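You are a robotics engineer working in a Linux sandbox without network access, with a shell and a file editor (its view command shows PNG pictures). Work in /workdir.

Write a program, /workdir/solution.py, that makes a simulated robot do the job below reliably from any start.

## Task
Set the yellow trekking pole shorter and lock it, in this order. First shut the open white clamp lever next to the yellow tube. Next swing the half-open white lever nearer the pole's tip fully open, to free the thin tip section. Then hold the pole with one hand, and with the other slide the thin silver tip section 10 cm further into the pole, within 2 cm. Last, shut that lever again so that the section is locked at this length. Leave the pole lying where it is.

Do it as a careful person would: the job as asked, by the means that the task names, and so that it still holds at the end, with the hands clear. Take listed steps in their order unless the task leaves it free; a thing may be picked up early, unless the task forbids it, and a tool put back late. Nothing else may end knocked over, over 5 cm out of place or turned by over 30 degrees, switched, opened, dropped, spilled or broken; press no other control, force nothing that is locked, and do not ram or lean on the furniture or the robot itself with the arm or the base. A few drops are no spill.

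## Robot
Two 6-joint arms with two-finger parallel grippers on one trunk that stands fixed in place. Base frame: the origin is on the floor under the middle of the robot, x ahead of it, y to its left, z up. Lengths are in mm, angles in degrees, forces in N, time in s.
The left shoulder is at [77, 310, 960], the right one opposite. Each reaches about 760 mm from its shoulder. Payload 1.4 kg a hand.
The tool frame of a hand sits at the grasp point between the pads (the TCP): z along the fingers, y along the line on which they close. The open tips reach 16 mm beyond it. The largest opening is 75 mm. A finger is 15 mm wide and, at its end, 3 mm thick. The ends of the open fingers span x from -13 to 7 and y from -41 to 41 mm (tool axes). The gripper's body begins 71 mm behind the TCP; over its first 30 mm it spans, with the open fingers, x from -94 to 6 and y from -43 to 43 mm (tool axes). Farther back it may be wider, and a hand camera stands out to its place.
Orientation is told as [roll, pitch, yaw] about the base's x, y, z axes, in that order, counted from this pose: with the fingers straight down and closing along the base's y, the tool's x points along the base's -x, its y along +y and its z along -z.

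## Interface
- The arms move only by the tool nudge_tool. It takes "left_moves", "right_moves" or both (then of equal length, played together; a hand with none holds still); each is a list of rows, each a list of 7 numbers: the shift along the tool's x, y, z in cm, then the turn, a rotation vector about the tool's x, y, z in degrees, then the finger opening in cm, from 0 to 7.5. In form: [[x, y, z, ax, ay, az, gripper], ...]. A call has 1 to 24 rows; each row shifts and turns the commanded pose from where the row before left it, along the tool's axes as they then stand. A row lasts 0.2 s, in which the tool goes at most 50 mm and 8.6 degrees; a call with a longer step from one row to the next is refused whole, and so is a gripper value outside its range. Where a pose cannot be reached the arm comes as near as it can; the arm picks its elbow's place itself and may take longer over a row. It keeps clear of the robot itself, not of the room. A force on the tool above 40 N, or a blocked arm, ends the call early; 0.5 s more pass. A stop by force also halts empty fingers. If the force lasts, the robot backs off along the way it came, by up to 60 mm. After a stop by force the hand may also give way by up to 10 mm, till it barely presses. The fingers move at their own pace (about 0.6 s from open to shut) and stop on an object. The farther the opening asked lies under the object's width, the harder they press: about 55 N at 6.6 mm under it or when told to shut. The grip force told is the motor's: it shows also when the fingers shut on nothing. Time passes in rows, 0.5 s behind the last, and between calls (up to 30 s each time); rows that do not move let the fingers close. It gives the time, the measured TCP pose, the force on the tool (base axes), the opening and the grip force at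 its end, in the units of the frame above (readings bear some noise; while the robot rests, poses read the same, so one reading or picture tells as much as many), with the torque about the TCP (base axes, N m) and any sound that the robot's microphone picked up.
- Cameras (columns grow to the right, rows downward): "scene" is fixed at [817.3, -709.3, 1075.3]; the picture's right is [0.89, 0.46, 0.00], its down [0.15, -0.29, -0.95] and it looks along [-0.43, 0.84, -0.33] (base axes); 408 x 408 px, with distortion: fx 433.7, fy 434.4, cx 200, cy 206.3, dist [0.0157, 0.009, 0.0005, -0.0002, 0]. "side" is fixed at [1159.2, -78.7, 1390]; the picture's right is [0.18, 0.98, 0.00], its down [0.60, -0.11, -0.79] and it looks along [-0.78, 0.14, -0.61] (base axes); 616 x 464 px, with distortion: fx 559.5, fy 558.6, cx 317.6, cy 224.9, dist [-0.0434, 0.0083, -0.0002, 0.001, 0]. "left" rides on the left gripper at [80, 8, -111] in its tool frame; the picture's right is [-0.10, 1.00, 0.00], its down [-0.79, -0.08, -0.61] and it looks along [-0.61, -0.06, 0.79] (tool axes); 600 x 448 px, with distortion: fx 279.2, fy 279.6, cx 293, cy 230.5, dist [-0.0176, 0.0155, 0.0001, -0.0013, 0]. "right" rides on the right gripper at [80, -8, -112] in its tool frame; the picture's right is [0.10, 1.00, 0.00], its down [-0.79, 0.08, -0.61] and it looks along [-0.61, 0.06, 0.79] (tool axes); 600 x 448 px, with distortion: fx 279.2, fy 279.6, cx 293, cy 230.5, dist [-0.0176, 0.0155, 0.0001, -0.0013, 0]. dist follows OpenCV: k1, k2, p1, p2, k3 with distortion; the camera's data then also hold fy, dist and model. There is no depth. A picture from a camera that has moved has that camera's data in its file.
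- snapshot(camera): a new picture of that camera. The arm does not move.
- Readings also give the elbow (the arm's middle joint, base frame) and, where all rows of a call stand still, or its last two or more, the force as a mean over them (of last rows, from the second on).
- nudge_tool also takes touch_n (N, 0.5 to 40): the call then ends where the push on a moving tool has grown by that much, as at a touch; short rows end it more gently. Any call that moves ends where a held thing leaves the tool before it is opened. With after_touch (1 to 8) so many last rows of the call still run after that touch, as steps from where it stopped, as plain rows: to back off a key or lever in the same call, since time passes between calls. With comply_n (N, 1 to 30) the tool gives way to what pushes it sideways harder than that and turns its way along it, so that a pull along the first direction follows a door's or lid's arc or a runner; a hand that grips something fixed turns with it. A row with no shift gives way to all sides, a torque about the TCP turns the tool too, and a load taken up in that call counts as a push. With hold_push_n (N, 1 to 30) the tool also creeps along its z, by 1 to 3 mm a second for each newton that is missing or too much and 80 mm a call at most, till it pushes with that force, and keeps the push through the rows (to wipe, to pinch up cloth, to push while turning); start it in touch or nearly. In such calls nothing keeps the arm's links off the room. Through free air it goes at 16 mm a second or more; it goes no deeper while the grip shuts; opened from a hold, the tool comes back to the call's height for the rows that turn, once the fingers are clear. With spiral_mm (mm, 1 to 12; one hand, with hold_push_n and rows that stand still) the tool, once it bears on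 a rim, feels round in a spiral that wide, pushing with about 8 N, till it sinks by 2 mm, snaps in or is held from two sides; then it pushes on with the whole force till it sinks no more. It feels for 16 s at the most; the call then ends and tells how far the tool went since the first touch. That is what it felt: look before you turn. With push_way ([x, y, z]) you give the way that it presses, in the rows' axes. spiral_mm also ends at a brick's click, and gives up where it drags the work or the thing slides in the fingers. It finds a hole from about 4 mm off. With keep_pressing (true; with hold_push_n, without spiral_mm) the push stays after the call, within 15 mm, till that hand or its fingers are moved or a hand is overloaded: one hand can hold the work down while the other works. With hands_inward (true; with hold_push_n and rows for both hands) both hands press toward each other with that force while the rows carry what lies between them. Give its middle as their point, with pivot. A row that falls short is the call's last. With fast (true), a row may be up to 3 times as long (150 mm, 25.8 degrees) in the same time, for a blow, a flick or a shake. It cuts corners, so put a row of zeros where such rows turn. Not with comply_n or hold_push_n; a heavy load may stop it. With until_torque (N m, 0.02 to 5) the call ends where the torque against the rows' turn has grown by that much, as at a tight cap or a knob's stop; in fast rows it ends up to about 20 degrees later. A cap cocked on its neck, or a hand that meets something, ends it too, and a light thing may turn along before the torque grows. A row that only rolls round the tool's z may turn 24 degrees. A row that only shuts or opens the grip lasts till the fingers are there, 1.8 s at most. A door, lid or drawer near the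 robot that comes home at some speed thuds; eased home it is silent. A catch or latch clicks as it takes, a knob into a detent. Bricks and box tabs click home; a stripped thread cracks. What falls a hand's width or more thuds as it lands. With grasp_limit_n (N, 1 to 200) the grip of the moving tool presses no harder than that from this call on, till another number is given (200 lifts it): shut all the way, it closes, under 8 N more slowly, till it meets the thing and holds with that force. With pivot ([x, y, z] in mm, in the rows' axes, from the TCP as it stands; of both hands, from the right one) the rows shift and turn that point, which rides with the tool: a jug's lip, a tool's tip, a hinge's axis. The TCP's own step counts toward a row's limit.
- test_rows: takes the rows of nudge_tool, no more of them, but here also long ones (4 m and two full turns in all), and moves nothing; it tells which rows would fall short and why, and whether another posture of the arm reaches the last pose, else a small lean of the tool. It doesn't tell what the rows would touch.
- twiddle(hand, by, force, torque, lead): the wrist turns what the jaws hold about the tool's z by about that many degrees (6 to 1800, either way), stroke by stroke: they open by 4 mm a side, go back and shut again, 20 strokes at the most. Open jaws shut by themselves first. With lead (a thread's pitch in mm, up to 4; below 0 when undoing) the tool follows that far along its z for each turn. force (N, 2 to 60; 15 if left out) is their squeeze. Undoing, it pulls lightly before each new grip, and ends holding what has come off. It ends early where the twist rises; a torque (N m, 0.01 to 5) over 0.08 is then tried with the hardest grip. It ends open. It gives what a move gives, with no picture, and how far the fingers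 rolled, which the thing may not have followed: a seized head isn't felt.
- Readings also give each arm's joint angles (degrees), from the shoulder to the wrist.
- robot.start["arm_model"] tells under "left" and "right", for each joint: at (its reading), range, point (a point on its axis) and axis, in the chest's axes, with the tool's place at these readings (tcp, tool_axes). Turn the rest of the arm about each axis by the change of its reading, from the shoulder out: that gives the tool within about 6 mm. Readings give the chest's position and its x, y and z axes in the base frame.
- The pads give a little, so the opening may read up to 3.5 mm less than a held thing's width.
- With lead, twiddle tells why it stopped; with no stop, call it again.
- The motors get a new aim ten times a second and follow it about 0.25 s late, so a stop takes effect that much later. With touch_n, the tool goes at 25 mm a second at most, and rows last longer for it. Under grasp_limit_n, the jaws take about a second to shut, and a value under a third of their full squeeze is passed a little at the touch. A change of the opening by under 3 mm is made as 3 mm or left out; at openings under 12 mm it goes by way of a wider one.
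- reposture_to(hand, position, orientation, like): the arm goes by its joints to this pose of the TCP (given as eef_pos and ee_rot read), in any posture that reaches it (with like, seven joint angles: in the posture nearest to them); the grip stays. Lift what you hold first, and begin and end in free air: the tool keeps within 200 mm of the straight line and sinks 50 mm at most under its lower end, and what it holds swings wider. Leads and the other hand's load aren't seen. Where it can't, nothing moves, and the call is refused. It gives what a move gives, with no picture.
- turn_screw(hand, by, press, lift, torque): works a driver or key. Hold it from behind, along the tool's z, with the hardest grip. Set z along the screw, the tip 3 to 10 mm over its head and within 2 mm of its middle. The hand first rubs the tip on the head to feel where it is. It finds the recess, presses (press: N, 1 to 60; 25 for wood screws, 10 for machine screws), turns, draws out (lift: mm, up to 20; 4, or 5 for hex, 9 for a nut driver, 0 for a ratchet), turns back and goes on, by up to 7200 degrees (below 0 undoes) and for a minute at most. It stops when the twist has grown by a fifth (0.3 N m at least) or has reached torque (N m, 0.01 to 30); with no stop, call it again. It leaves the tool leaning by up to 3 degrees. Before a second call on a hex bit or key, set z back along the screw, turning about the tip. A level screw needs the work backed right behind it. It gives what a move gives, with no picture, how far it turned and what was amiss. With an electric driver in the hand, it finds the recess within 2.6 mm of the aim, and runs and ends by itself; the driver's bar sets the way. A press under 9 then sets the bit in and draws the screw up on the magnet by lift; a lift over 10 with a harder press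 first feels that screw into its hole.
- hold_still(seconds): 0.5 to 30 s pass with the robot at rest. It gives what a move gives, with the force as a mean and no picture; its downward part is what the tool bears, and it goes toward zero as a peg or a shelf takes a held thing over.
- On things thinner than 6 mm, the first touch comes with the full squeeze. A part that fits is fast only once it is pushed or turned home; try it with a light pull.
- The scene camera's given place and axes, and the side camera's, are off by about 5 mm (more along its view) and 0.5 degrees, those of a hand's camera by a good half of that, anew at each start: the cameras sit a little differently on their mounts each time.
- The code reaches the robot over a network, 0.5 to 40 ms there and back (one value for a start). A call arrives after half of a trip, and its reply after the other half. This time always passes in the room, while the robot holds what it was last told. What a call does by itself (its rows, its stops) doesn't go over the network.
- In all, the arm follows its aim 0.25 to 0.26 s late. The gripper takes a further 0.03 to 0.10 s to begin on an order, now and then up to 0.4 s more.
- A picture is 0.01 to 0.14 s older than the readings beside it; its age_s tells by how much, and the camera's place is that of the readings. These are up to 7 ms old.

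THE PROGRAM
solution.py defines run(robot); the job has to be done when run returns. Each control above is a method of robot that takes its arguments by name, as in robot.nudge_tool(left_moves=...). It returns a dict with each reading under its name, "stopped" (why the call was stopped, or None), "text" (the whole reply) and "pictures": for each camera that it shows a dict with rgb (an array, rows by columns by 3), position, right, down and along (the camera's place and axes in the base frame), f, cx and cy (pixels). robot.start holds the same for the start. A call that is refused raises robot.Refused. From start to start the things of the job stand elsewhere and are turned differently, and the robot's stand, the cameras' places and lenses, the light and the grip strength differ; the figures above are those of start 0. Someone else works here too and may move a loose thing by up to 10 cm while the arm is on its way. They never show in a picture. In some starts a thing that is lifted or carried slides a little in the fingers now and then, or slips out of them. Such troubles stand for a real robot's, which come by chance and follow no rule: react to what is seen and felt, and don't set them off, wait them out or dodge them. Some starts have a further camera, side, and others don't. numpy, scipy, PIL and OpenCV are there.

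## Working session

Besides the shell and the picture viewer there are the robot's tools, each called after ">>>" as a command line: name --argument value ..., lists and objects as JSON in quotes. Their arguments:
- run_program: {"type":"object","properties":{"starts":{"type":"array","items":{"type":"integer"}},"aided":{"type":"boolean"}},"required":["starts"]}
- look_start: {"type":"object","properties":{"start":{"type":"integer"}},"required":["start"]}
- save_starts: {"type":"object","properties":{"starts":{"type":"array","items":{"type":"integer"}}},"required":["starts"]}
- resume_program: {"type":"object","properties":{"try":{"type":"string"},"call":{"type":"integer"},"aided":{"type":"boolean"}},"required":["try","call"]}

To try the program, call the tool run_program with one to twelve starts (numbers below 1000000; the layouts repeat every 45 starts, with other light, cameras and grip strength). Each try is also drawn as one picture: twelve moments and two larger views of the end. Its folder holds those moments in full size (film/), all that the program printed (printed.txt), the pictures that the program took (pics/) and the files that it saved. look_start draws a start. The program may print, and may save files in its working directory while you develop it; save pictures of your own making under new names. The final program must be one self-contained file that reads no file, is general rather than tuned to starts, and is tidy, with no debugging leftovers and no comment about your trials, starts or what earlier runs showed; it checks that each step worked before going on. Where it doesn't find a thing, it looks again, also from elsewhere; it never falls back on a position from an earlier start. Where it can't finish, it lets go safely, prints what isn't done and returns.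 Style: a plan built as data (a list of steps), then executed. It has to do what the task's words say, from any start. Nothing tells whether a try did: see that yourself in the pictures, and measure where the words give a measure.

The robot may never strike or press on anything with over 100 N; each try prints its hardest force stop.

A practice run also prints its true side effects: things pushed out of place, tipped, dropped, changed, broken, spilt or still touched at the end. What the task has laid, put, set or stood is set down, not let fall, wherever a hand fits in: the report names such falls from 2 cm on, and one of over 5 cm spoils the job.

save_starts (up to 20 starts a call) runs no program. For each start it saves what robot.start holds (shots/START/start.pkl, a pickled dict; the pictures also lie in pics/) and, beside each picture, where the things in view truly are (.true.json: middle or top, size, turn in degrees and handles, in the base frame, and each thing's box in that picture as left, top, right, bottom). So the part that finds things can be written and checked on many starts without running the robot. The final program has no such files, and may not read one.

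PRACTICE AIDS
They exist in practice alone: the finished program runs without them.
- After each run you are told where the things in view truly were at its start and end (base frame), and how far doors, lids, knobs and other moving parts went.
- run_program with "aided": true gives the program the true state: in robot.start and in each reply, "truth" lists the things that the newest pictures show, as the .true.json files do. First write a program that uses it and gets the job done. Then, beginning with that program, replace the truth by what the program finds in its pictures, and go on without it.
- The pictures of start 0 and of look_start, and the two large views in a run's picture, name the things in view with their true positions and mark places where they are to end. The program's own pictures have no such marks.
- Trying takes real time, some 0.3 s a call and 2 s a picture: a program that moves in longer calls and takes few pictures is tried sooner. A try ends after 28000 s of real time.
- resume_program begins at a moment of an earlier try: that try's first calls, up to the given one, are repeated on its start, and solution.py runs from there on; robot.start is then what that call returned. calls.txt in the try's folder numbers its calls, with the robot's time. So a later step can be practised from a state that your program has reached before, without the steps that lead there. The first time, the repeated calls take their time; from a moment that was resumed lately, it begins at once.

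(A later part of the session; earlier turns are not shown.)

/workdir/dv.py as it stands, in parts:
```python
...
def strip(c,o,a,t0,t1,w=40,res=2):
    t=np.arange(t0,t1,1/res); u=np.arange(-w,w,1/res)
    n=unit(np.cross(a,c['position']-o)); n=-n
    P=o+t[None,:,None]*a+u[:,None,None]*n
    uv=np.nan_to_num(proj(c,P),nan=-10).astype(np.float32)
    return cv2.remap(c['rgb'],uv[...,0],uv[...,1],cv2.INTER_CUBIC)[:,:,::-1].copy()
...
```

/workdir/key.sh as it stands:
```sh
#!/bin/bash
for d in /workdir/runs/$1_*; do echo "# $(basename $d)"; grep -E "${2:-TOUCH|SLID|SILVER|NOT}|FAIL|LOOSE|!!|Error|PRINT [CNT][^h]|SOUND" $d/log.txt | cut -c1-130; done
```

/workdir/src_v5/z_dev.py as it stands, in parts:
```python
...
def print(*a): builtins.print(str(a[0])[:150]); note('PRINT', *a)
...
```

>>> run_program --starts '[115,114,134,92]' --aided true

```text
start 115: the program ran to its end; ended at 416 s after 256 calls; force stops 0; side effects: none; picture: runs/026_start115/film.png
truly, at the start (base frame, mm): pole eight upper lever middle [580.0, -15.0, 742.0], turned to 110.0 degrees (shut 0.0, open 110.0); pole eight lower lever middle [478.0, 91.0, 741.0], turned to 60.0 degrees (shut 0.0, open 110.0); number eight trekking pole middle [718.0, -198.0, 729.0], turned 131.0 degrees; pole eight lower section middle [442.0, 111.0, 720.0], slid to 200.0 (shut 0.0, open 330.0); pole eight middle section middle [585.0, -51.0, 721.0], slid to 100.0 (shut 0.0, open 340.0)
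truly, at the end (base frame, mm): pole eight upper lever middle [573.0, -24.0, 734.0], turned to -0.0 degrees (shut 0.0, open 110.0); pole eight lower lever middle [479.0, 89.0, 734.0], turned to -0.0 degrees (shut 0.0, open 110.0); number eight trekking pole middle [716.0, -202.0, 729.0], turned 130.0 degrees; pole eight lower section middle [510.0, 38.0, 721.0], slid to 102.5 (shut 0.0, open 330.0); pole eight middle section middle [587.0, -52.0, 721.0], slid to 100.0 (shut 0.0, open 340.0); wrist strap middle [717.0, -333.0, 715.0]; tool drawer middle [689.0, -35.0, 593.0], slid to 0.0 (shut 0.0, open 300.0); wrist strap middle [673.0, -407.0, 716.0]; wrist strap middle [752.0, -423.0, 730.0]; wrist strap middle [849.0, -364.0, 727.0]; wrist strap middle [629.0, -468.0, 716.0]; wrist strap middle [701.0, -482.0, 730.0]; wrist strap middle [553.0, -489.0, 715.0]; wrist strap middle [692.0, -581.0, 729.0]
truly, parts that move: pole eight upper lever turns from 0 (shut) to 110 (open) degrees: 110 at the start, -0 to 110 on the way, -0 at the end; pole eight lower lever turns from 0 (shut) to 110 (open) degrees: 60 at the start, -0 to 110 on the way, -0 at the end; pole eight lower section slides from 0 (shut) to 330 (open) mm: 200 at the start, 102.5 to 200 on the way, 102.5 at the end; pole eight middle section slides from 0 (shut) to 340 (open) mm: 100 at the start, 100 to 100 on the way, 100 at the end; tool drawer slides from 0 (shut) to 300 (open) mm: 0 at the start, 0 to 0 on the way, 0 at the end; pole eight upper thumb nut turns from 0 (shut) to 540 (open) degrees: 360 at the start, 360 to 360 on the way, 360 at the end; pole eight lower thumb nut turns from 0 (shut) to 540 (open) degrees: 360 at the start, 360 to 360 on the way, 360 at the end
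The pole is set shorter and locked.

start 114: the program ran to its end; ended at 363 s after 238 calls; force stops 0; side effects: none; picture: runs/026_start114/film.png
truly, at the start (base frame, mm): pole eight upper lever middle [653.0, -28.0, 742.0], turned to 110.0 degrees (shut 0.0, open 110.0); pole eight lower lever middle [679.0, 117.0, 742.0], turned to 60.0 degrees (shut 0.0, open 110.0); number eight trekking pole middle [585.0, -247.0, 729.0], turned 77.0 degrees; pole eight lower section middle [675.0, 157.0, 721.0], slid to 200.0 (shut 0.0, open 330.0); pole eight middle section middle [627.0, -54.0, 722.0], slid to 100.0 (shut 0.0, open 340.0); pole eight lower thumb nut middle [682.0, 115.0, 711.0], turned to 360.0 degrees (shut 0.0, open 540.0); wrist strap middle [536.0, -451.0, 727.0]; wrist strap middle [779.0, -107.0, 715.0]; number one trekking pole middle [775.0, 184.0, 732.0], turned 92.0 degrees
truly, at the end (base frame, mm): pole eight upper lever middle [640.0, -25.0, 735.0], turned to -0.0 degrees (shut 0.0, open 110.0); pole eight lower lever middle [674.0, 118.0, 734.0], turned to -0.0 degrees (shut 0.0, open 110.0); number eight trekking pole middle [583.0, -247.0, 729.0], turned 77.0 degrees; pole eight lower section middle [653.0, 65.0, 721.0], slid to 105.6 (shut 0.0, open 330.0); pole eight lower thumb nut middle [682.0, 115.0, 711.0], turned to 360.0 degrees (shut 0.0, open 540.0); number one trekking pole middle [775.0, 184.0, 732.0], turned 92.0 degrees; number two trekking pole middle [815.0, 187.0, 732.0], turned 92.0 degrees; pole one middle section middle [769.0, 309.0, 726.0], slid to 27.0 (shut 0.0, open 340.0); pole one lower section middle [768.0, 325.0, 726.0], slid to -0.0 (shut 0.0, open 330.0); number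 three trekking pole middle [852.0, 192.0, 733.0], turned 92.0 degrees; pole two middle section middle [809.0, 292.0, 726.0], slid to 0.0 (shut 0.0, open 340.0); pole eight middle section middle [625.0, -53.0, 722.0], slid to 99.9 (shut 0.0, open 340.0); pole two lower section middle [808.0, 308.0, 726.0], slid to 0.0 (shut 0.0, open 330.0); wrist strap middle [533.0, -450.0, 726.0]; pole eight upper thumb nut middle [648.0, -28.0, 712.0], turned to 360.0 degrees (shut 0.0, open 540.0); pole three middle section middle [847.0, 287.0, 726.0], slid to 0.0 (shut 0.0, open 340.0)
truly, parts that move: pole eight upper lever turns from 0 (shut) to 110 (open) degrees: 110 at the start, -0 to 110 on the way, -0 at the end; pole eight lower lever turns from 0 (shut) to 110 (open) degrees: 60 at the start, -0 to 110 on the way, -0 at the end; pole eight lower section slides from 0 (shut) to 330 (open) mm: 200 at the start, 105.6 to 200.1 on the way, 105.6 at the end; pole eight middle section slides from 0 (shut) to 340 (open) mm: 100 at the start, 99.9 to 100 on the way, 99.9 at the end; pole eight lower thumb nut turns from 0 (shut) to 540 (open) degrees: 360 at the start, 360 to 360 on the way, 360 at the end; pole one middle section slides from 0 (shut) to 340 (open) mm: 27 at the start, 27 to 27 on the way, 27 at the end; pole one lower section slides from 0 (shut) to 330 (open) mm: -0 at the start, -0 to -0 on the way, -0 at the end; pole two middle section slides from 0 (shut) to 340 (open) mm: 0 at the start, 0 to 0 on the way, 0 at the end
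The pole is set shorter and locked.

start 134: the program ran to its end; ended at 402 s after 256 calls; force stops 0; side effects: none; picture: runs/026_start134/film.png
truly, at the start (base frame, mm): pole eight upper lever middle [555.0, -106.0, 742.0], turned to 110.0 degrees (shut 0.0, open 110.0); pole eight lower lever middle [608.0, 31.0, 742.0], turned to 60.0 degrees (shut 0.0, open 110.0); number eight trekking pole middle [446.0, -308.0, 729.0], turned 66.0 degrees; pole eight lower section middle [612.0, 71.0, 721.0], slid to 200.0 (shut 0.0, open 330.0); wrist strap middle [358.0, -498.0, 727.0]; pole eight middle section middle [524.0, -126.0, 722.0], slid to 100.0 (shut 0.0, open 340.0); wrist strap middle [642.0, -429.0, 715.0]; wrist strap middle [664.0, -512.0, 716.0]; wrist strap middle [637.0, -654.0, 715.0]; wrist strap middle [676.0, -586.0, 716.0]; spares drawer middle [412.0, -775.0, 593.0], slid to 0.0 (shut 0.0, open 300.0); wrist strap middle [582.0, -810.0, 724.0]
truly, at the end (base frame, mm): pole eight upper lever middle [545.0, -103.0, 735.0], turned to -0.0 degrees (shut 0.0, open 110.0); pole eight lower lever middle [606.0, 31.0, 734.0], turned to -0.0 degrees (shut 0.0, open 110.0); number eight trekking pole middle [446.0, -310.0, 729.0], turned 66.0 degrees; pole eight lower section middle [576.0, -14.0, 721.0], slid to 108.1 (shut 0.0, open 330.0); pole eight middle section middle [525.0, -127.0, 722.0], slid to 100.7 (shut 0.0, open 340.0); pole eight upper thumb nut middle [552.0, -108.0, 712.0], turned to 360.0 degrees (shut 0.0, open 540.0); wrist strap middle [357.0, -499.0, 727.0]; wrist strap middle [642.0, -429.0, 715.0]; wrist strap middle [664.0, -512.0, 716.0]; wrist strap middle [731.0, -468.0, 730.0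]; wrist strap middle [676.0, -586.0, 716.0]; wrist strap middle [736.0, -545.0, 730.0]; wrist strap middle [637.0, -654.0, 715.0]
truly, parts that move: pole eight upper lever turns from 0 (shut) to 110 (open) degrees: 110 at the start, -0 to 110 on the way, -0 at the end; pole eight lower lever turns from 0 (shut) to 110 (open) degrees: 60 at the start, -0 to 110 on the way, -0 at the end; pole eight lower section slides from 0 (shut) to 330 (open) mm: 200 at the start, 108.1 to 200 on the way, 108.1 at the end; pole eight middle section slides from 0 (shut) to 340 (open) mm: 100 at the start, 100 to 100.7 on the way, 100.7 at the end; spares drawer slides from 0 (shut) to 300 (open) mm: 0 at the start, 0 to 0 on the way, 0 at the end; tool drawer slides from 0 (shut) to 300 (open) mm: 0 at the start, 0 to 0 on the way, 0 at the end; pole eight upper thumb nut turns from 0 (shut) to 540 (open) degrees: 360 at the start, 360 to 360 on the way, 360 at the end; pole eight lower thumb nut turns from 0 (shut) to 540 (open) degrees: 360 at the start, 360 to 360 on the way, 360 at the end
The pole is set shorter and locked.

start 92: the program ran to its end; ended at 418 s after 287 calls; force stops 0; side effects: none; picture: runs/026_start92/film.png
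truly, at the start (base frame, mm): pole eight upper lever middle [520.0, -81.0, 742.0], turned to 110.0 degrees (shut 0.0, open 110.0); pole eight lower lever middle [579.0, 54.0, 742.0], turned to 60.0 degrees (shut 0.0, open 110.0); number eight trekking pole middle [401.0, -277.0, 729.0], turned 63.0 degrees; pole eight lower section middle [585.0, 94.0, 721.0], slid to 200.0 (shut 0.0, open 330.0); pole eight middle section middle [488.0, -99.0, 722.0], slid to 100.0 (shut 0.0, open 340.0); tool drawer middle [362.0, -188.0, 593.0], slid to 0.0 (shut 0.0, open 300.0); wrist strap middle [305.0, -463.0, 727.0]; wrist strap middle [592.0, -379.0, 715.0]; wrist strap middle [614.0, -462.0, 716.0]
truly, at the end (base frame, mm): pole eight upper lever middle [510.0, -78.0, 735.0], turned to -0.0 degrees (shut 0.0, open 110.0); pole eight lower lever middle [575.0, 54.0, 734.0], turned to -0.0 degrees (shut 0.0, open 110.0); number eight trekking pole middle [403.0, -280.0, 729.0], turned 64.0 degrees; pole eight lower section middle [542.0, 6.0, 721.0], slid to 103.8 (shut 0.0, open 330.0); pole eight upper thumb nut middle [517.0, -82.0, 712.0], turned to 360.0 degrees (shut 0.0, open 540.0); pole eight middle section middle [489.0, -101.0, 722.0], slid to 100.4 (shut 0.0, open 340.0); wrist strap middle [308.0, -467.0, 726.0]; wrist strap middle [592.0, -379.0, 715.0]; wrist strap middle [614.0, -462.0, 716.0]; wrist strap middle [681.0, -418.0, 730.0]; wrist strap middle [626.0, -536.0, 716.0]; wrist strap middle [686.0, -495.0, 730.0]; wrist strap middle [587.0, -604.0, 715.0]
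truly, parts that move: pole eight upper lever turns from 0 (shut) to 110 (open) degrees: 110 at the start, 0 to 110 on the way, -0 at the end; pole eight lower lever turns from 0 (shut) to 110 (open) degrees: 60 at the start, -0 to 110 on the way, -0 at the end; pole eight lower section slides from 0 (shut) to 330 (open) mm: 200 at the start, 103.8 to 200.1 on the way, 103.8 at the end; pole eight middle section slides from 0 (shut) to 340 (open) mm: 100 at the start, 100 to 100.4 on the way, 100.4 at the end; tool drawer slides from 0 (shut) to 300 (open) mm: 0 at the start, 0 to 0 on the way, 0 at the end; pole eight upper thumb nut turns from 0 (shut) to 540 (open) degrees: 360 at the start, 360 to 360 on the way, 360 at the end
The pole is set shorter and locked.
```

```bash
cd /workdir && cp -r src src_v5 && ./key.sh 026 "PRESSED|SWEPT|OPEN|TOUCH|SLID|SILVER|LIFT" | sed 's/ sd .* \[/ [/' | cut -c1-80
```

```text
# 026_start114
   TOUCH 10.4 0.2 -0.1 -1.0 1.0 0.0 0.2
   SWEPT 0.4 4.6 30.4 [40 60 200 100]
   PRESSED 0.8 5.2 15.6 True [-0 60 200 100]
   PRESSED 0.1 1.8 16.7 True [-0 60 200 100]
   OPEN 0.0 -16.6 27.8 1.0 -0.3 0.1 [-0 110 200 100]
   OPEN 0.4 -18.6 31.4 [-0 110 200 100]
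   SILVER 203.0 5.5 [-0 110 200 100]
   TOUCH -2.1 0.0 -0.6 -0.8 1.0 0.0 -0.0
   SLID 71.5 85.9 99.9 drag -0.1 [-0 110 106 100]
   SILVER 101.0 7.3 [-0 110 106 100]
   SWEPT -0.1 -1.4 32.2 [-0 42 106 100]
   PRESSED -1.5 9.4 13.7 True [-0 -0 106 100]
   PRESSED 0.6 4.5 16.1 True [-0 -0 106 100]
# 026_start115
   TOUCH -4.0 -0.3 -0.4 -0.9 -1.0 0.1 0.3
   SWEPT -2.2 -6.5 32.2 [44 60 200 100]
   PRESSED 3.5 6.4 17.9 True [-0 60 200 100]
   PRESSED -1.2 2.1 17.0 True [-0 60 200 100]
   OPEN 0.1 -20.8 29.5 0.3 -1.0 0.0 [-0 108 200 100]
   OPEN -0.6 -31.5 32.6 [-0 110 200 100]
   SILVER 202.0 3.9 [-0 110 200 100]
   FELT 5.2 9.8 15.1 19.3 20.6 24.0 LIFT
   TOUCH -4.0 -0.1 0.0 -1.0 1.0 0.0 -0.1
   SLID 70.9 84.5 100.2 drag 0.2 [-0 110 102 100]
   SILVER 104.0 4.4 [-0 110 102 100]
   SWEPT 4.6 -1.1 30.5 [-0 37 102 100]
   PRESSED 2.0 4.3 17.3 True [-0 -0 102 100]
   PRESSED 0.7 2.2 16.6 True [-0 -0 102 100]
# 026_start134
   TOUCH 6.7 0.1 0.0 -1.0 -1.0 0.0 -0.1
   SWEPT 0.2 -2.0 31.3 [43 60 200 101]
   PRESSED 2.5 12.6 15.7 True [-0 60 200 101]
90 l LOOK-c m=21 sh=0.80 jump 5.9 -1.4 2.2 [-0 60 200 101] LOOSE
   PRESSED -0.1 2.2 18.5 True [-0 60 200 101]
   OPEN 0.0 -16.4 27.0 1.0 -0.3 0.0 [-0 110 200 101]
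   OPEN 1.1 -18.7 31.0 [-0 110 200 101]
   SILVER 202.0 5.4 [-0 110 200 101]
   TOUCH 2.1 -0.1 -0.4 -0.9 1.0 -0.0 -0.1
   SLID 69.1 83.5 98.5 drag 0.0 [-0 110 108 101]
   SILVER 118.0 6.7 [-0 110 108 101]
   SILVER 108.0 5.4 [-0 110 108 101]
   SWEPT -0.2 -3.2 33.3 [-0 43 108 101]
   PRESSED 0.3 6.5 19.4 True [-0 -0 108 101]
   PRESSED -0.0 5.6 16.2 True [-0 -0 108 101]
# 026_start92
   TOUCH -4.3 0.0 0.0 -1.0 -1.0 0.0 0.0
   SWEPT -0.3 -3.1 30.7 [42 60 200 100]
   PRESSED 5.6 40.6 -8.2 False [0 60 200 100]
   PRESSED 0.2 2.3 17.0 True [-0 60 200 100]
   PRESSED 0.3 3.5 17.2 True [-0 60 200 100]
   OPEN -0.4 -16.9 28.4 -0.3 0.8 -0.6 [-0 110 200 100]
   OPEN 0.4 -20.0 30.0 [-0 110 200 100]
   OPEN -0.7 -18.8 30.7 -0.3 0.8 -0.6 [-0 110 200 100]
   OPEN -1.0 -20.9 32.2 [-0 110 200 100]
   OPEN 0.1 -19.0 30.7 -0.3 0.8 -0.6 [-0 110 200 100]
   OPEN -0.5 -21.9 32.1 [-0 110 200 100]
   SILVER 206.0 3.7 [-0 110 200 100]
   TOUCH 1.9 0.3 -0.4 -0.9 -1.0 -0.1 -0.3
   SLID 71.2 86.9 100.5 drag 0.1 [-0 110 104 100]
   SILVER 108.0 6.9 [-0 110 104 100]
   SWEPT 0.2 -4.7 32.6 [-0 42 104 100]
   PRESSED -0.6 6.4 15.3 True [-0 -0 104 100]
   PRESSED -1.3 2.9 16.4 True [-0 -0 104 100]
```

```bash
cd /workdir && cat t22.py t14.py
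```

```text
from rp import *
src=open('src/e_stance.py').read()
src=src.replace("shortfall(arm.trunk_gap(balls), 40, 8)\n","shortfall(arm.trunk_gap(balls), 45, 15) + shortfall(arm.trunk_gap(balls), 28, 2)\n")
exec(src)
s=int(sys.argv[1])
d=start(s); o,a=truth(s); T=Pole(o,a,np.eye(6)); B=Bearing(T)
A={h:Arm(d['arm_model'][h],np.array(d['chest position']),np.array(d['chest axes'])) for h in('left','right')}
for w in ('right','left'):
  for name,act in (('sw50',SWEEPING[0]),('sw44',poke_action(0, [(-44, 55), (-44, 33), (3, 28)], 1, 45)),('press',PRESSING[0])):
    print(w,name)
    try: S=rate_stances(A[w],B,act)
    except Failure: continue
    for st in S[:40:8]:
        q=A[w].inverse(*B.pose(np.array(act.stops,float)+(st.t,0,0),st.axes,act.point)); b=A[w].balls(q)
        print(f'  c{st.cost:.1f} x',np.round(st.axes[:,0],1),'z',np.round(st.axes[:,2],1),'beam',np.round(A[w].trunk_gap(b).min()),'room',np.round(A[w].room(q).min(0)),'elbow',np.round(q[:,2].min()),'poke',np.round(act.cost(st.axes[None])[0],1))
import sys,time
from dv import *
for f in ('a_base','b_pole','c_view','d_arm','e_stance'): exec(open(f'src/{f}.py').read())
for s in map(int,sys.argv[1:]) if sys.argv[1:] else range(45):
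    d=start(s); o,a=truth(s); T=Pole(o,a,np.eye(6)); B=Bearing(T)
    A={h:Arm(d['arm_model'][h],np.array(d['chest position']),np.array(d['chest axes'])) for h in('left','right')}
    w,hd=('left','right') if a[1]>0 else ('right','left')
    t0=time.time(); hold,first=choose_hold(A[hd],A[w],B); dt=time.time()-t0
    txt=f'{s:2d} {w[0]} hold t{hold.t:.0f} c{hold.cost:.1f}'; tot=hold.cost
    for n,act in (('sw0',SWEEPING[0]),('pr0',PRESSING[0]),('op',OPENING),('sl',SLIDING),('sw1',SWEEPING[1]),('pr1',PRESSING[1])):
        st,c=best_beside(rate_stances(A[w],B,act),hold.balls[-1]); tot=max(tot,c)
        q=A[w].inverse(*B.pose(np.array(act.stops,float)+(st.t,0,0),st.axes,act.point))
        txt+=f' |{n} c{c:.1f}'+(f' t{st.t:.0f}' if n=='sl' else '')+(f' z{st.axes[0,2]:.1f},{st.axes[1,2]:.1f} q{q[:,2].min():.0f}' if c>2.5 else '')
    if tot>2.5: print(txt)
print(dt)
```

```bash
cd /workdir && cat > t33.py <<'E'
import glob,re,sys
for f in sorted(sum([glob.glob(f'runs/{a}*/log.txt') for a in sys.argv[1:]],[])):
    seq=[]; st=''
    for x in open(f):
        if 'STANCE' in x: st=x[x.index(' z'):].strip()
        if 'PRESS ' in x:
            v=x.split(); lev=[k.strip('[]') for k in v[4:6]]; seq.append(f"({v[1]},{v[2]},{v[3]})"+('/'.join(lev) if lev else ''))
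        if 'PRESSED' in x:
            if seq and float(seq[0].split(',')[2].split(')')[0])>22: print(f[5:17],st,*[re.sub(r'\.\d','',k) for k in seq])
            seq=[]
E
python t33.py 025 026; grep "LEVER 1" runs/026_start92/log.txt
```

```text
025_start48/ z -0.3 -0.4 -0.9 (-3,-2,33)43/60 (-3,1,31)36/60 (-3,3,28)32/60 (-3,6,25)24/60 (0,7,17)-0/60
025_start48/ z 0.0 -0.1 -1.0 (-0,0,30)-0/34 (-0,2,29)-0/33 (-0,5,26)-0/27 (-0,7,22)-0/20 (0,7,18)-0/-0
025_start70/ z -0.6 0.1 -0.8 (-2,-0,29)40/60 (-0,0,28)40/60 (-0,2,26)36/60 (-0,4,23)30/60 (0,4,18)-0/60
025_start70/ z 0.0 -0.1 -1.0 (2,-1,30)-0/38 (2,0,29)-0/36 (4,3,26)-0/32 (4,5,21)-0/23 (4,5,16)-0/-0
025_start91/ z -0.4 -0.5 -0.7 (-0,-3,31)43/60 (-1,-0,28)38/60 (-1,2,23)28/60 (-1,4,20)25/60 (1,3,16)-0/60
025_start91/ z -0.1 -0.5 -0.9 (1,-4,31)-0/44
025_start91/ z -0.1 -0.5 -0.9 (-0,-5,31)-0/43
025_start91/ z -0.1 -0.5 -0.9 (-0,-5,30)-0/42
025_start91/ z -0.1 -0.5 -0.9 (-0,-5,30)-0/42
025_start91/ z -0.1 -0.5 -0.9 (-1,-3,31)-0/42 (-2,0,29)-0/40 (-2,4,24)-0/30 (-3,6,20)-0/22 (0,9,14)-0/-0
026_start114 z -0.2 -0.6 -0.8 (-1,-1,31)39/60 (-1,-0,28)36/60 (-2,3,24)27/60 (-2,6,18)17/60 (0,5,15)-0/60
026_start114 z -0.1 -0.5 -0.9 (-2,-3,31)-0/42 (-2,0,29)-0/41 (-3,4,23)-0/28 (-2,6,18)-0/19 (-1,9,13)-0/-0
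026_start115 z -0.6 0.1 -0.8 (1,0,31)43/60 (1,3,28)36/60 (2,4,26)34/60 (2,6,23)29/60 (3,6,17)-0/60
026_start115 z 0.0 -0.1 -1.0 (0,-0,31)-0/36 (0,1,31)-0/36 (1,3,27)-0/30 (2,6,22)-0/19 (2,4,17)-0/-0
026_start134 z -0.3 -0.4 -0.9 (1,-0,32)42/60 (-2,1,29)38/60 (-3,4,26)32/60 (-3,7,22)24/60 (2,12,15)-0/60
026_start134 z -0.1 -0.4 -0.9 (-1,-1,31)-0/41 (-2,0,29)-0/40 (-2,5,24)-0/29 (-3,6,20)-0/22 (0,6,19)-0/-0
026_start92/ z 0.0 -0.6 -0.8 (0,0,33)42/60 (-0,3,32)39/60 (-0,6,26)28/60 (5,40,-8)0/60
026_start92/ z 0.0 -0.4 -0.9 (0,-3,32)-0/42 (0,-1,30)-0/39 (0,2,26)-0/29 (-0,6,19)-0/14 (-0,6,15)-0/-0
   LEVER 1 60.0 0.34 [-0 60 200 100] view -0.2 0.7 0.7
   LEVER 1 100.0 0.42 [-0 110 200 100] view -0.1 0.7 0.7
   LEVER 1 100.0 0.40 [-0 110 200 100] view -0.2 0.7 0.7
   LEVER 1 100.0 0.39 [-0 110 200 100] view -0.2 0.7 0.7
   LEVER 1 105.0 0.41 [-0 110 104 100] view -0.5 0.3 0.8
   LEVER 1 40.0 0.66 [-0 42 104 100] view -0.5 0.3 0.8
   LEVER 1 40.0 0.61 [-0 42 104 100] view -0.6 0.2 0.8
   LEVER 1 5.0 0.58 [-0 -0 104 100] view -0.6 0.2 0.8
   LEVER 1 0.0 0.57 [-0 -0 104 100] view -0.6 0.2 0.8
```

```bash
cd /workdir && wc -l src/* && cat src/g_job.py
```

```text
   41 src/a_base.py
  145 src/b_pole.py
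  313 src/c_view.py
  118 src/d_arm.py
  126 src/e_stance.py
  202 src/f_hand.py
  382 src/g_job.py
   72 src/z_dev.py
 1399 total


# ---------------------------------------------------------------- the job

ATTEMPTS = 4
HOLD_DOWN = 18.0                            # N with which the pole is held on the table
LONGEST_GIVE = 85.0                         # an arm that rests farther than this from its command counts as blocked
SHUTTING_FORCES = (22.0, 19.0)              # N on the upper and the lower lever
LAID_OVER = 50.0                            # from this angle down a lever can be pressed from above
LOOKOUTS = [(250, 240, 1020), (370, 330, 1010), (300, 150, 990), (240, 420, 980)]      # the left hand's; the right mirrors it


def depth(z):
    """The point of the tool that lies this far beyond the TCP."""
    return np.array([0.0, 0.0, z])


def lowest_tip(axes):
    """The point of the nearly shut fingertips that touches a level surface."""
    corners = np.array(list(itertools.product((-2, 6), (-POKING / 2 - 2, POKING / 2 + 2), [TIP])))
    weights = np.exp(-(corners - FINGERTIP) @ axes[2] / 2)
    return weights @ corners / weights.sum()


def pressed_spot(height):
    """Where across the pole a lever's blade is level and far from its pivot, while it stands that high."""
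    return np.interp(height, (18, 26, 33), (2.5, 0.5, 2.0))


class Job:
    """The steps of the job. Each checks its own result and raises Failure if it is wrong."""

    def __init__(self, robot):
        self.robot = robot
        self.hands = []
        self.hands += [Hand(robot, side, self.hands) for side in ("left", "right")]
        self.holder = self.worker = self.stance = self.wanted_silver = None
        self.holding = False
        self.failed_stances = []
        self.lookouts = itertools.cycle(LOOKOUTS)

    def believe(self, **setting):
        self.worker.bearing.pole = replace(self.worker.pole, **setting)

    def believe_silver(self, length, doubt):
        self.believe(silver=length)
        self.worker.bearing.loosen(self.worker.tcp, 0.0, 0.0, 0.0, doubt)

    def travel(self, aims):
        play(self.robot, self.hands, {hand: hand.path_through([aim], BRISK) for hand, aim in aims.items()})
        for hand in aims:
            hand.learn_lead()

    def stand_back(self):
        """Take both hands up to new places from which to look."""
        lookout = np.array(next(self.lookouts), float)
        self.travel({hand: hand.arm.inverse(lookout * (1, side, 1), tool_axes((0, 0, 0))) for hand, side in zip(self.hands, (1, -1))})
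        for hand in self.hands:
            hand.forget_command()

    def survey(self):
        cameras = [name for name in ("scene", "side") if name in self.robot.start["pictures"]]
        views = [(View(self.robot.snapshot(camera=name)["pictures"][name]), 0.5, 6.0) for name in cameras]
        setting = dict(silver=self.worker.pole.silver, levers=self.worker.pole.levers) if self.worker else {}
        pole = locate_pole(views + [(hand.view(), 3.0, 13.0) for hand in self.hands], setting)
        if pole is None:
            raise Failure("no camera shows the yellow pole")
        return pole

    def look(self, hand, shift):
        """A look with a hand's camera. A held pole stays put, so then a poor picture is merely passed over."""
        seen = hand.look(shift)
        if seen is None and not self.holding:
            raise Failure(f"the {hand.side} camera does not show the pole where it should be")
        return seen

    def feel_down(self, hand, place, axes, opening, touching, reach):
        """Come down over the place, looking on the way, until the fingers, opened for touching, rest on something.

        That should be when the TCP is the reach away from the place. Gives how much sooner it was.
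        """
        self.look(hand, 4)
        hand.go(place, axes, depth(60))
        self.look(hand, 4)
        hand.set_fingers(opening)
        hand.go(place, axes, depth(reach + 24), within=3)
        self.look(hand, 2)
        hand.set_fingers(touching)
        hand.go(place, axes, depth(reach + 20), within=2.5)
        travelled = hand.feel(place, axes, depth(reach + 20), 52.0)
        note("   TOUCH", r1(20 - travelled), r1(axes[:, 2]), r1(axes[:, 0]))
        return 20 - travelled

    def grip(self, hand, place, axes, height, width):
        hand.go(place, axes, depth(height + 13), within=3)
        hand.trace(place - np.outer(height + np.array([13, 6, 0]), axes[:, 2]), axes, TCP)
        note("   GRIP", r1(hand.place(depth(height)) - place), r1(axes[:, 2]))
        hand.set_fingers(0)
        note("   GRIPPED", r1(hand.place(depth(height)) - place), hand.gap)
        if not width - 3.5 < hand.gap < width + 2.5:
            raise Failure(f"the {hand.side} hand did not get hold of the tube")

    def release(self, hand):
        """Stop pushing, let go of any tube and rise clear."""
        if hand.bearing is None or hand.place(TCP)[2] > HOVER:
            return
        place, axes = hand.place(TCP), hand.stance_axes
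        hand.move(place, axes, TCP, GENTLE)
        if hand.opening == 0:
            hand.set_fingers(hand.gap + 24)
            hand.move(place, axes, depth(30))
        hand.go(hand.place(TCP) * (1, 1, 0) + (HOVER + 15) * UP, axes, TCP, within=12)
        hand.set_fingers(WIDE)

    def hold_pole(self):
        pole = self.survey()
        self.worker, self.holder = worker, holder = self.hands if pole.axis[1] > 0 else self.hands[::-1]
        for hand in self.hands:
            hand.bearing, hand.last_look, hand.opening = Bearing(pole), None, WIDE
        hold, first = choose_hold(holder.arm, worker.arm, holder.bearing)
        place, opening = np.array([hold.t, 0, 0]), YELLOW_WIDTH + 24
        self.travel({holder: holder.joints_for(place + (GRIP_HEIGHT + HOVER) * UP, hold.axes, TCP),
                     worker: worker.joints_for((first.t, -10, 45 + HOVER), first.axes, FINGERTIP)})
        low_finger = opening / 2 * abs(hold.axes[2, 1])
        table = low_finger + self.feel_down(holder, place, hold.axes, opening, opening, low_finger)
        self.grip(holder, place, hold.axes, table + max(2.0, GRIP_HEIGHT - low_finger), YELLOW_WIDTH)
        force = min(HOLD_DOWN, LONGEST_GIVE / holder.give())
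        holder.press(holder.place(TCP), holder.stance_axes, TCP, np.linspace(0, -force * UP, 12))
        worker.bearing.pole = replace(worker.pole, bare_from=hold.t + 60)
        self.holding = True

    def choose(self, action):
        worker = self.worker
        stances = rate_stances(worker.arm, worker.bearing, action)
        self.stance = best_beside(stances, self.holder.arm.balls(self.holder.joints), worker.stance_axes, self.failed_stances)[0]

    def views_of(self, sights, aslant, shift):
        """Yields a few pictures of the sights, each from another place, and the pole in them."""
        worker, axes = self.worker, self.stance.axes
        places = viewpoints(worker.arm, worker.bearing, axes, self.holder.arm.balls(self.holder.joints), sights, aslant)
        for place in itertools.islice(places, 5):
            worker.go(place, axes, FINGERTIP, BRISK, 10)
            worker.set_fingers(WIDE)
            seen = self.look(worker, shift)
            if seen is not None:
                yield seen

    def believe_lever(self, lever, angle):
        self.believe(levers=tuple(angle if k == lever else other for k, other in enumerate(self.worker.pole.levers)))

    def see_lever(self, lever, shift):
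        """The angle of a lever, from the first picture that shows it clearly; the hand then knows where it is, too."""
        t = LEVER_PLACES[lever]
        sights = [(t + dt, s, h, 1.0) for dt in (-10, 10) for s, h in ((-30, 42), (-20, 12), (0, 30), (16, 10))]
        sights += [(t + dt, 0, 0, 0.25) for dt in range(-90, 91, 15)]
        for tries, (view, pole) in enumerate(self.views_of(sights, 2.0, shift)):
            scores = lever_scores(view, pole, lever)
            if scores.max() > 0.32 - 0.02 * tries:
                self.believe_lever(lever, LEVER_ANGLES[np.argmax(scores)])
                return self.worker.pole.levers[lever]
            self.worker.bearing.loosen(self.worker.tcp, 2.0, 8.0, 0.5)
        raise Failure("the lever is not seen where it should be")

    def stand_over(self, lever, action):
        """Take up a stance over a lever, choose it anew after a look from there, and give the lever's angle."""
        self.release(self.worker)
        self.choose(action)
        self.worker.opening = WIDE
        self.worker.go((self.stance.t, -10, 25 + HOVER), self.stance.axes, FINGERTIP, BRISK, 12)
        self.look(self.worker, 1)
        self.choose(action)
        return self.see_lever(lever, 1)

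    def poise(self, place, tip):
        """Bring the nearly shut fingertips down to a place close by a lever, and set them right by a look from there."""
        worker, axes = self.worker, self.stance.axes
        worker.set_fingers(POKING)
        worker.go((*place[:2], 58), axes, tip)
        worker.go(place, axes, tip, within=4)
        self.look(worker, 3)
        if np.linalg.norm(worker.place(tip) - place) > 2.5:
            worker.go(place, axes, tip, within=2.5)

    def sweep_over(self, lever):
        """Draw the fingertips across an open lever, which lays it over until it begins to clamp."""
        worker, t = self.worker, LEVER_PLACES[lever]
        axes, tip = self.stance.axes, lowest_tip(self.stance.axes)
        stroke = np.linspace((t, -52, 30), (t, 3, 29), 6)
        self.poise(stroke[0], tip)
        worker.trace(stroke, axes, tip)
        note("   SWEPT", r1(worker.place(tip) - (t, 0, 0)), peek())
        worker.move(worker.place(tip) * (1, 1, 0) + (0, -3, 52), axes, tip)
        self.believe_lever(lever, 40.0)

    def on_blade(self, lever, tip, leeway):
        dt, s, h = self.worker.place(tip) - (LEVER_PLACES[lever], 0, 0)
        note("   PRESS", r1([dt, s, h]), peek())
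        return max(abs(dt), abs(s - 1)) < leeway and h > 7

    def bear_on_blade(self, lever, tip):
        """Follow a lever down with light forces, square to its blade, and press it home. Gives whether the tip stayed on it."""
        worker, axes, most = self.worker, self.stance.axes, SHUTTING_FORCES[lever]
        home = np.array([0.25 * axes[0, 2], 0.25 * min(axes[1, 2], 0) - 0.1, -1])
        for forces in ([1, 2], [3, 4], [5, 6], [*np.linspace(8, most, 6), most, most, 14, 8, 4, 3, 3]):
            if not self.on_blade(lever, tip, 7 if forces[0] == 1 else 10):
                return False
            _, s, h = worker.place(tip)
            square = np.array([home[0], np.interp(h, (18, 28), (home[1], 0.3)), -1])
            worker.press((LEVER_PLACES[lever], np.clip(pressed_spot(h), s - 3, s + 3), h), axes, tip,
                         np.c_[forces] * (square + (home - square) * (np.c_[np.maximum.accumulate(forces)] / most) ** 2))
        return self.on_blade(lever, tip, 12)

    def press_down(self, lever):
        """Come down on a lever that is laid over or shut, press it home and rise. Gives whether it bore the whole force."""
        worker, t, angle = self.worker, LEVER_PLACES[lever], self.worker.pole.levers[lever]
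        axes, tip = self.stance.axes, lowest_tip(self.stance.axes)
        height = np.interp(0, *blade_points(angle).T) + BLADE[-2, 2]
        stroke = (t, pressed_spot(height), height) + np.outer((14, 9, 4, -1), turn((angle / 2, 0, 0)) @ UP)
        self.poise(stroke[0], tip)
        worker.trace(stroke, axes, tip)
        self.look(worker, 2)
        pressed = self.bear_on_blade(lever, tip)
        place = worker.place(tip)
        note("   PRESSED", r1(place - (t, 0, 0)), pressed, peek())
        worker.move(place + 3 * UP, axes, tip, CAREFUL)
        worker.move(place * (1, 1, 0) + 54 * UP, axes, tip)
        if pressed:
            self.believe_lever(lever, 0.0)
        return pressed

    def lay_over(self, lever):
        angle = self.stand_over(lever, SWEEPING[lever])
        for _ in range(3):
            if angle > LAID_OVER:
                self.sweep_over(lever)
                angle = self.see_lever(lever, 3)

    def shut_lever(self, lever):
        """Lay the lever over, then press it until it has borne the whole force twice and is seen to be shut."""
        self.lay_over(lever)
        angle, presses = self.stand_over(lever, PRESSING[lever]), 0
        for _ in range(7):
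            if angle > LAID_OVER + 5:
                raise Failure("the lever does not swing over")
            presses += self.press_down(lever)
            angle = self.see_lever(lever, 3)
            if presses >= 2 and angle <= (5 if presses < 4 else 10):
                return
        raise Failure("the lever does not shut")

    def swing_open(self, lever):
        """Reach under the end of a half-open lever and push it back lightly against its stop."""
        worker, t, axes = self.worker, LEVER_PLACES[lever], self.stance.axes
        stroke = [(t, s, h) for s, h in ((26, 26), (15, 25), (4, 25), (-10, 30), (-22, 31))]
        self.poise(stroke[0], FINGERTIP)
        worker.trace(stroke, axes, FINGERTIP)
        note("   OPEN", r1(worker.place(FINGERTIP) - (t, 0, 0)), r1(axes[:, 0]), peek())
        worker.press((t, worker.place(FINGERTIP)[1], 30), axes, FINGERTIP, np.outer([1, 2, 3, 4, 5, 5], (0, -1, 0.1)))
        note("   OPEN", r1(worker.place(FINGERTIP) - (t, 0, 0)), peek())
        worker.move((t, -4, 36), axes, FINGERTIP)
        worker.move((t, 0, 60), axes, FINGERTIP)
        self.believe_lever(lever, LEVER_OPEN)

    def open_lever(self, lever):
        self.stand_over(lever, OPENING)
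        for leeway in (5, 5, 10):
            self.swing_open(lever)
            if self.see_lever(lever, 3) >= LEVER_OPEN - leeway:
                return
        raise Failure("the lever does not open fully")

    def gauge(self):
        """The length of the bare tip tube: as seen once if that is what was expected, else as seen twice."""
        expected = [self.worker.pole.silver]
        end = MOUTH + expected[0]
        sights = [(t, 0, 0, 1.0) for t in (115, 130, 145, 160, 175, end - 25, end - 10, end, end + 10, end + 25)]
        for view, pole in self.views_of(sights + [(end + t, 0, 0, 0.4) for t in (60, 80, 95)], 0.0, 4):
            silver, margin = measure_silver(view, pole)
            note("   SILVER", silver, r1(10 * margin), tr())
            if margin > 0.25:
                agreeing = [length for length in expected if abs(length - silver) < 9]
                if agreeing:
                    self.believe_silver(np.mean([silver, agreeing[-1]]), 3.0)
                    return self.worker.pole.silver
                expected.append(silver)
        raise Failure("the length of the tip section cannot be seen")

    def push_tip(self, distance):
        """Grip the tip section and slide it in by the distance, or until it meets resistance."""
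        worker, holder, axes, silver = self.worker, self.holder, self.stance.axes, self.worker.pole.silver
        place = np.array([min(self.stance.t + distance, MOUTH + silver - 20), 0, 0])
        opening = TIP_WIDTH + 24
        worker.go(place + (GRIP_HEIGHT + HOVER) * UP, axes, TCP, BRISK)
        sooner = self.feel_down(worker, place, axes, opening, POKING, TIP + 6)
        if sooner < -12:
            raise Failure("the fingers did not meet the tip section")
        place -= sooner * axes[:, 2]
        worker.go(place, axes, depth(TIP + 18), within=6)
        worker.set_fingers(opening)
        self.grip(worker, place, axes, 8.5 + 4 * abs(axes[2, 1]), TIP_WIDTH)
        aim, done = worker.place(TCP), [0.0, 0.0]
        start, held = aim[0], holder.place(TCP)[0]
        for _ in range(16):
            step = np.clip(distance - done[-1], -15, 15)
            aim[0] -= step
            worker.move(aim, axes, TCP, 1.6 * CAREFUL)
            dragged = held - holder.place(TCP)[0]
            done.append(start - worker.place(TCP)[0] - dragged)
            self.believe_silver(silver - done[-1], 2.5)
            stalled = abs(done[-3]) > 8 and abs(done[-1] - done[-3]) < 0.5 * abs(step)
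            if abs(distance - done[-1]) < 4 or stalled or abs(dragged) > 14 or abs(aim[0] - worker.place(TCP)[0]) > 60:
                break
        note("   SLID", r1(done[-3:]), "drag", r1(dragged), peek())
        self.release(worker)

    def slide_in(self, distance):
        self.choose(SLIDING)
        silver = self.gauge()
        if self.wanted_silver is None:
            self.wanted_silver = silver - distance
        for _ in range(3):
            if abs(silver - self.wanted_silver) > 9:
                self.push_tip(silver - self.wanted_silver)
                silver = self.gauge()
        if abs(silver - self.wanted_silver) > 15:
            raise Failure(f"the tip section is {silver - self.wanted_silver:.0f} mm from its place")

    def let_go(self):
        self.holding = False
        self.release(self.worker)
        self.release(self.holder)

    def recover(self):
        """Let go and stand back, so that the next attempt begins afresh and in another stance."""
        if self.stance is not None:
            self.failed_stances.append(self.stance.axes)
        for action in (self.let_go, self.let_go, self.stand_back):
            try:
                action()
            except (Failure, self.robot.Refused) as trouble:
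                print(f"Trouble in withdrawing: {trouble}")

    def carry_out(self, step):
        """Try the step until it works. Gives whether it did."""
        self.stance, self.failed_stances = None, []
        for _ in range(ATTEMPTS):
            try:
                if step.needs_hold and not self.holding:
                    self.hold_pole()
                step.action(self, *step.arguments)
                return True
            except (Failure, self.robot.Refused) as trouble:
                print(f"Could not {step.name}: {trouble}")
                self.recover()
        return False


@dataclass
class Step:
    name: str
    action: object
    arguments: tuple = ()
    needs_hold: bool = True


PLAN = [
    Step("take hold of the pole", Job.hold_pole, needs_hold=False),
    Step("shut the upper lever", Job.shut_lever, (UPPER,)),
    Step("open the lower lever", Job.open_lever, (LOWER,)),
    Step("slide the tip section in", Job.slide_in, (SLIDE,)),
    Step("shut the lower lever", Job.shut_lever, (LOWER,)),
    Step("let go of the pole", Job.let_go, needs_hold=False),
]


def run(robot):
    job = Job(robot)
    for done, step in enumerate(PLAN):
        if not job.carry_out(step):
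            print("Not done: " + "; ".join(step.name for step in PLAN[done:]))
            return
    print("The pole is set shorter and locked.")
```

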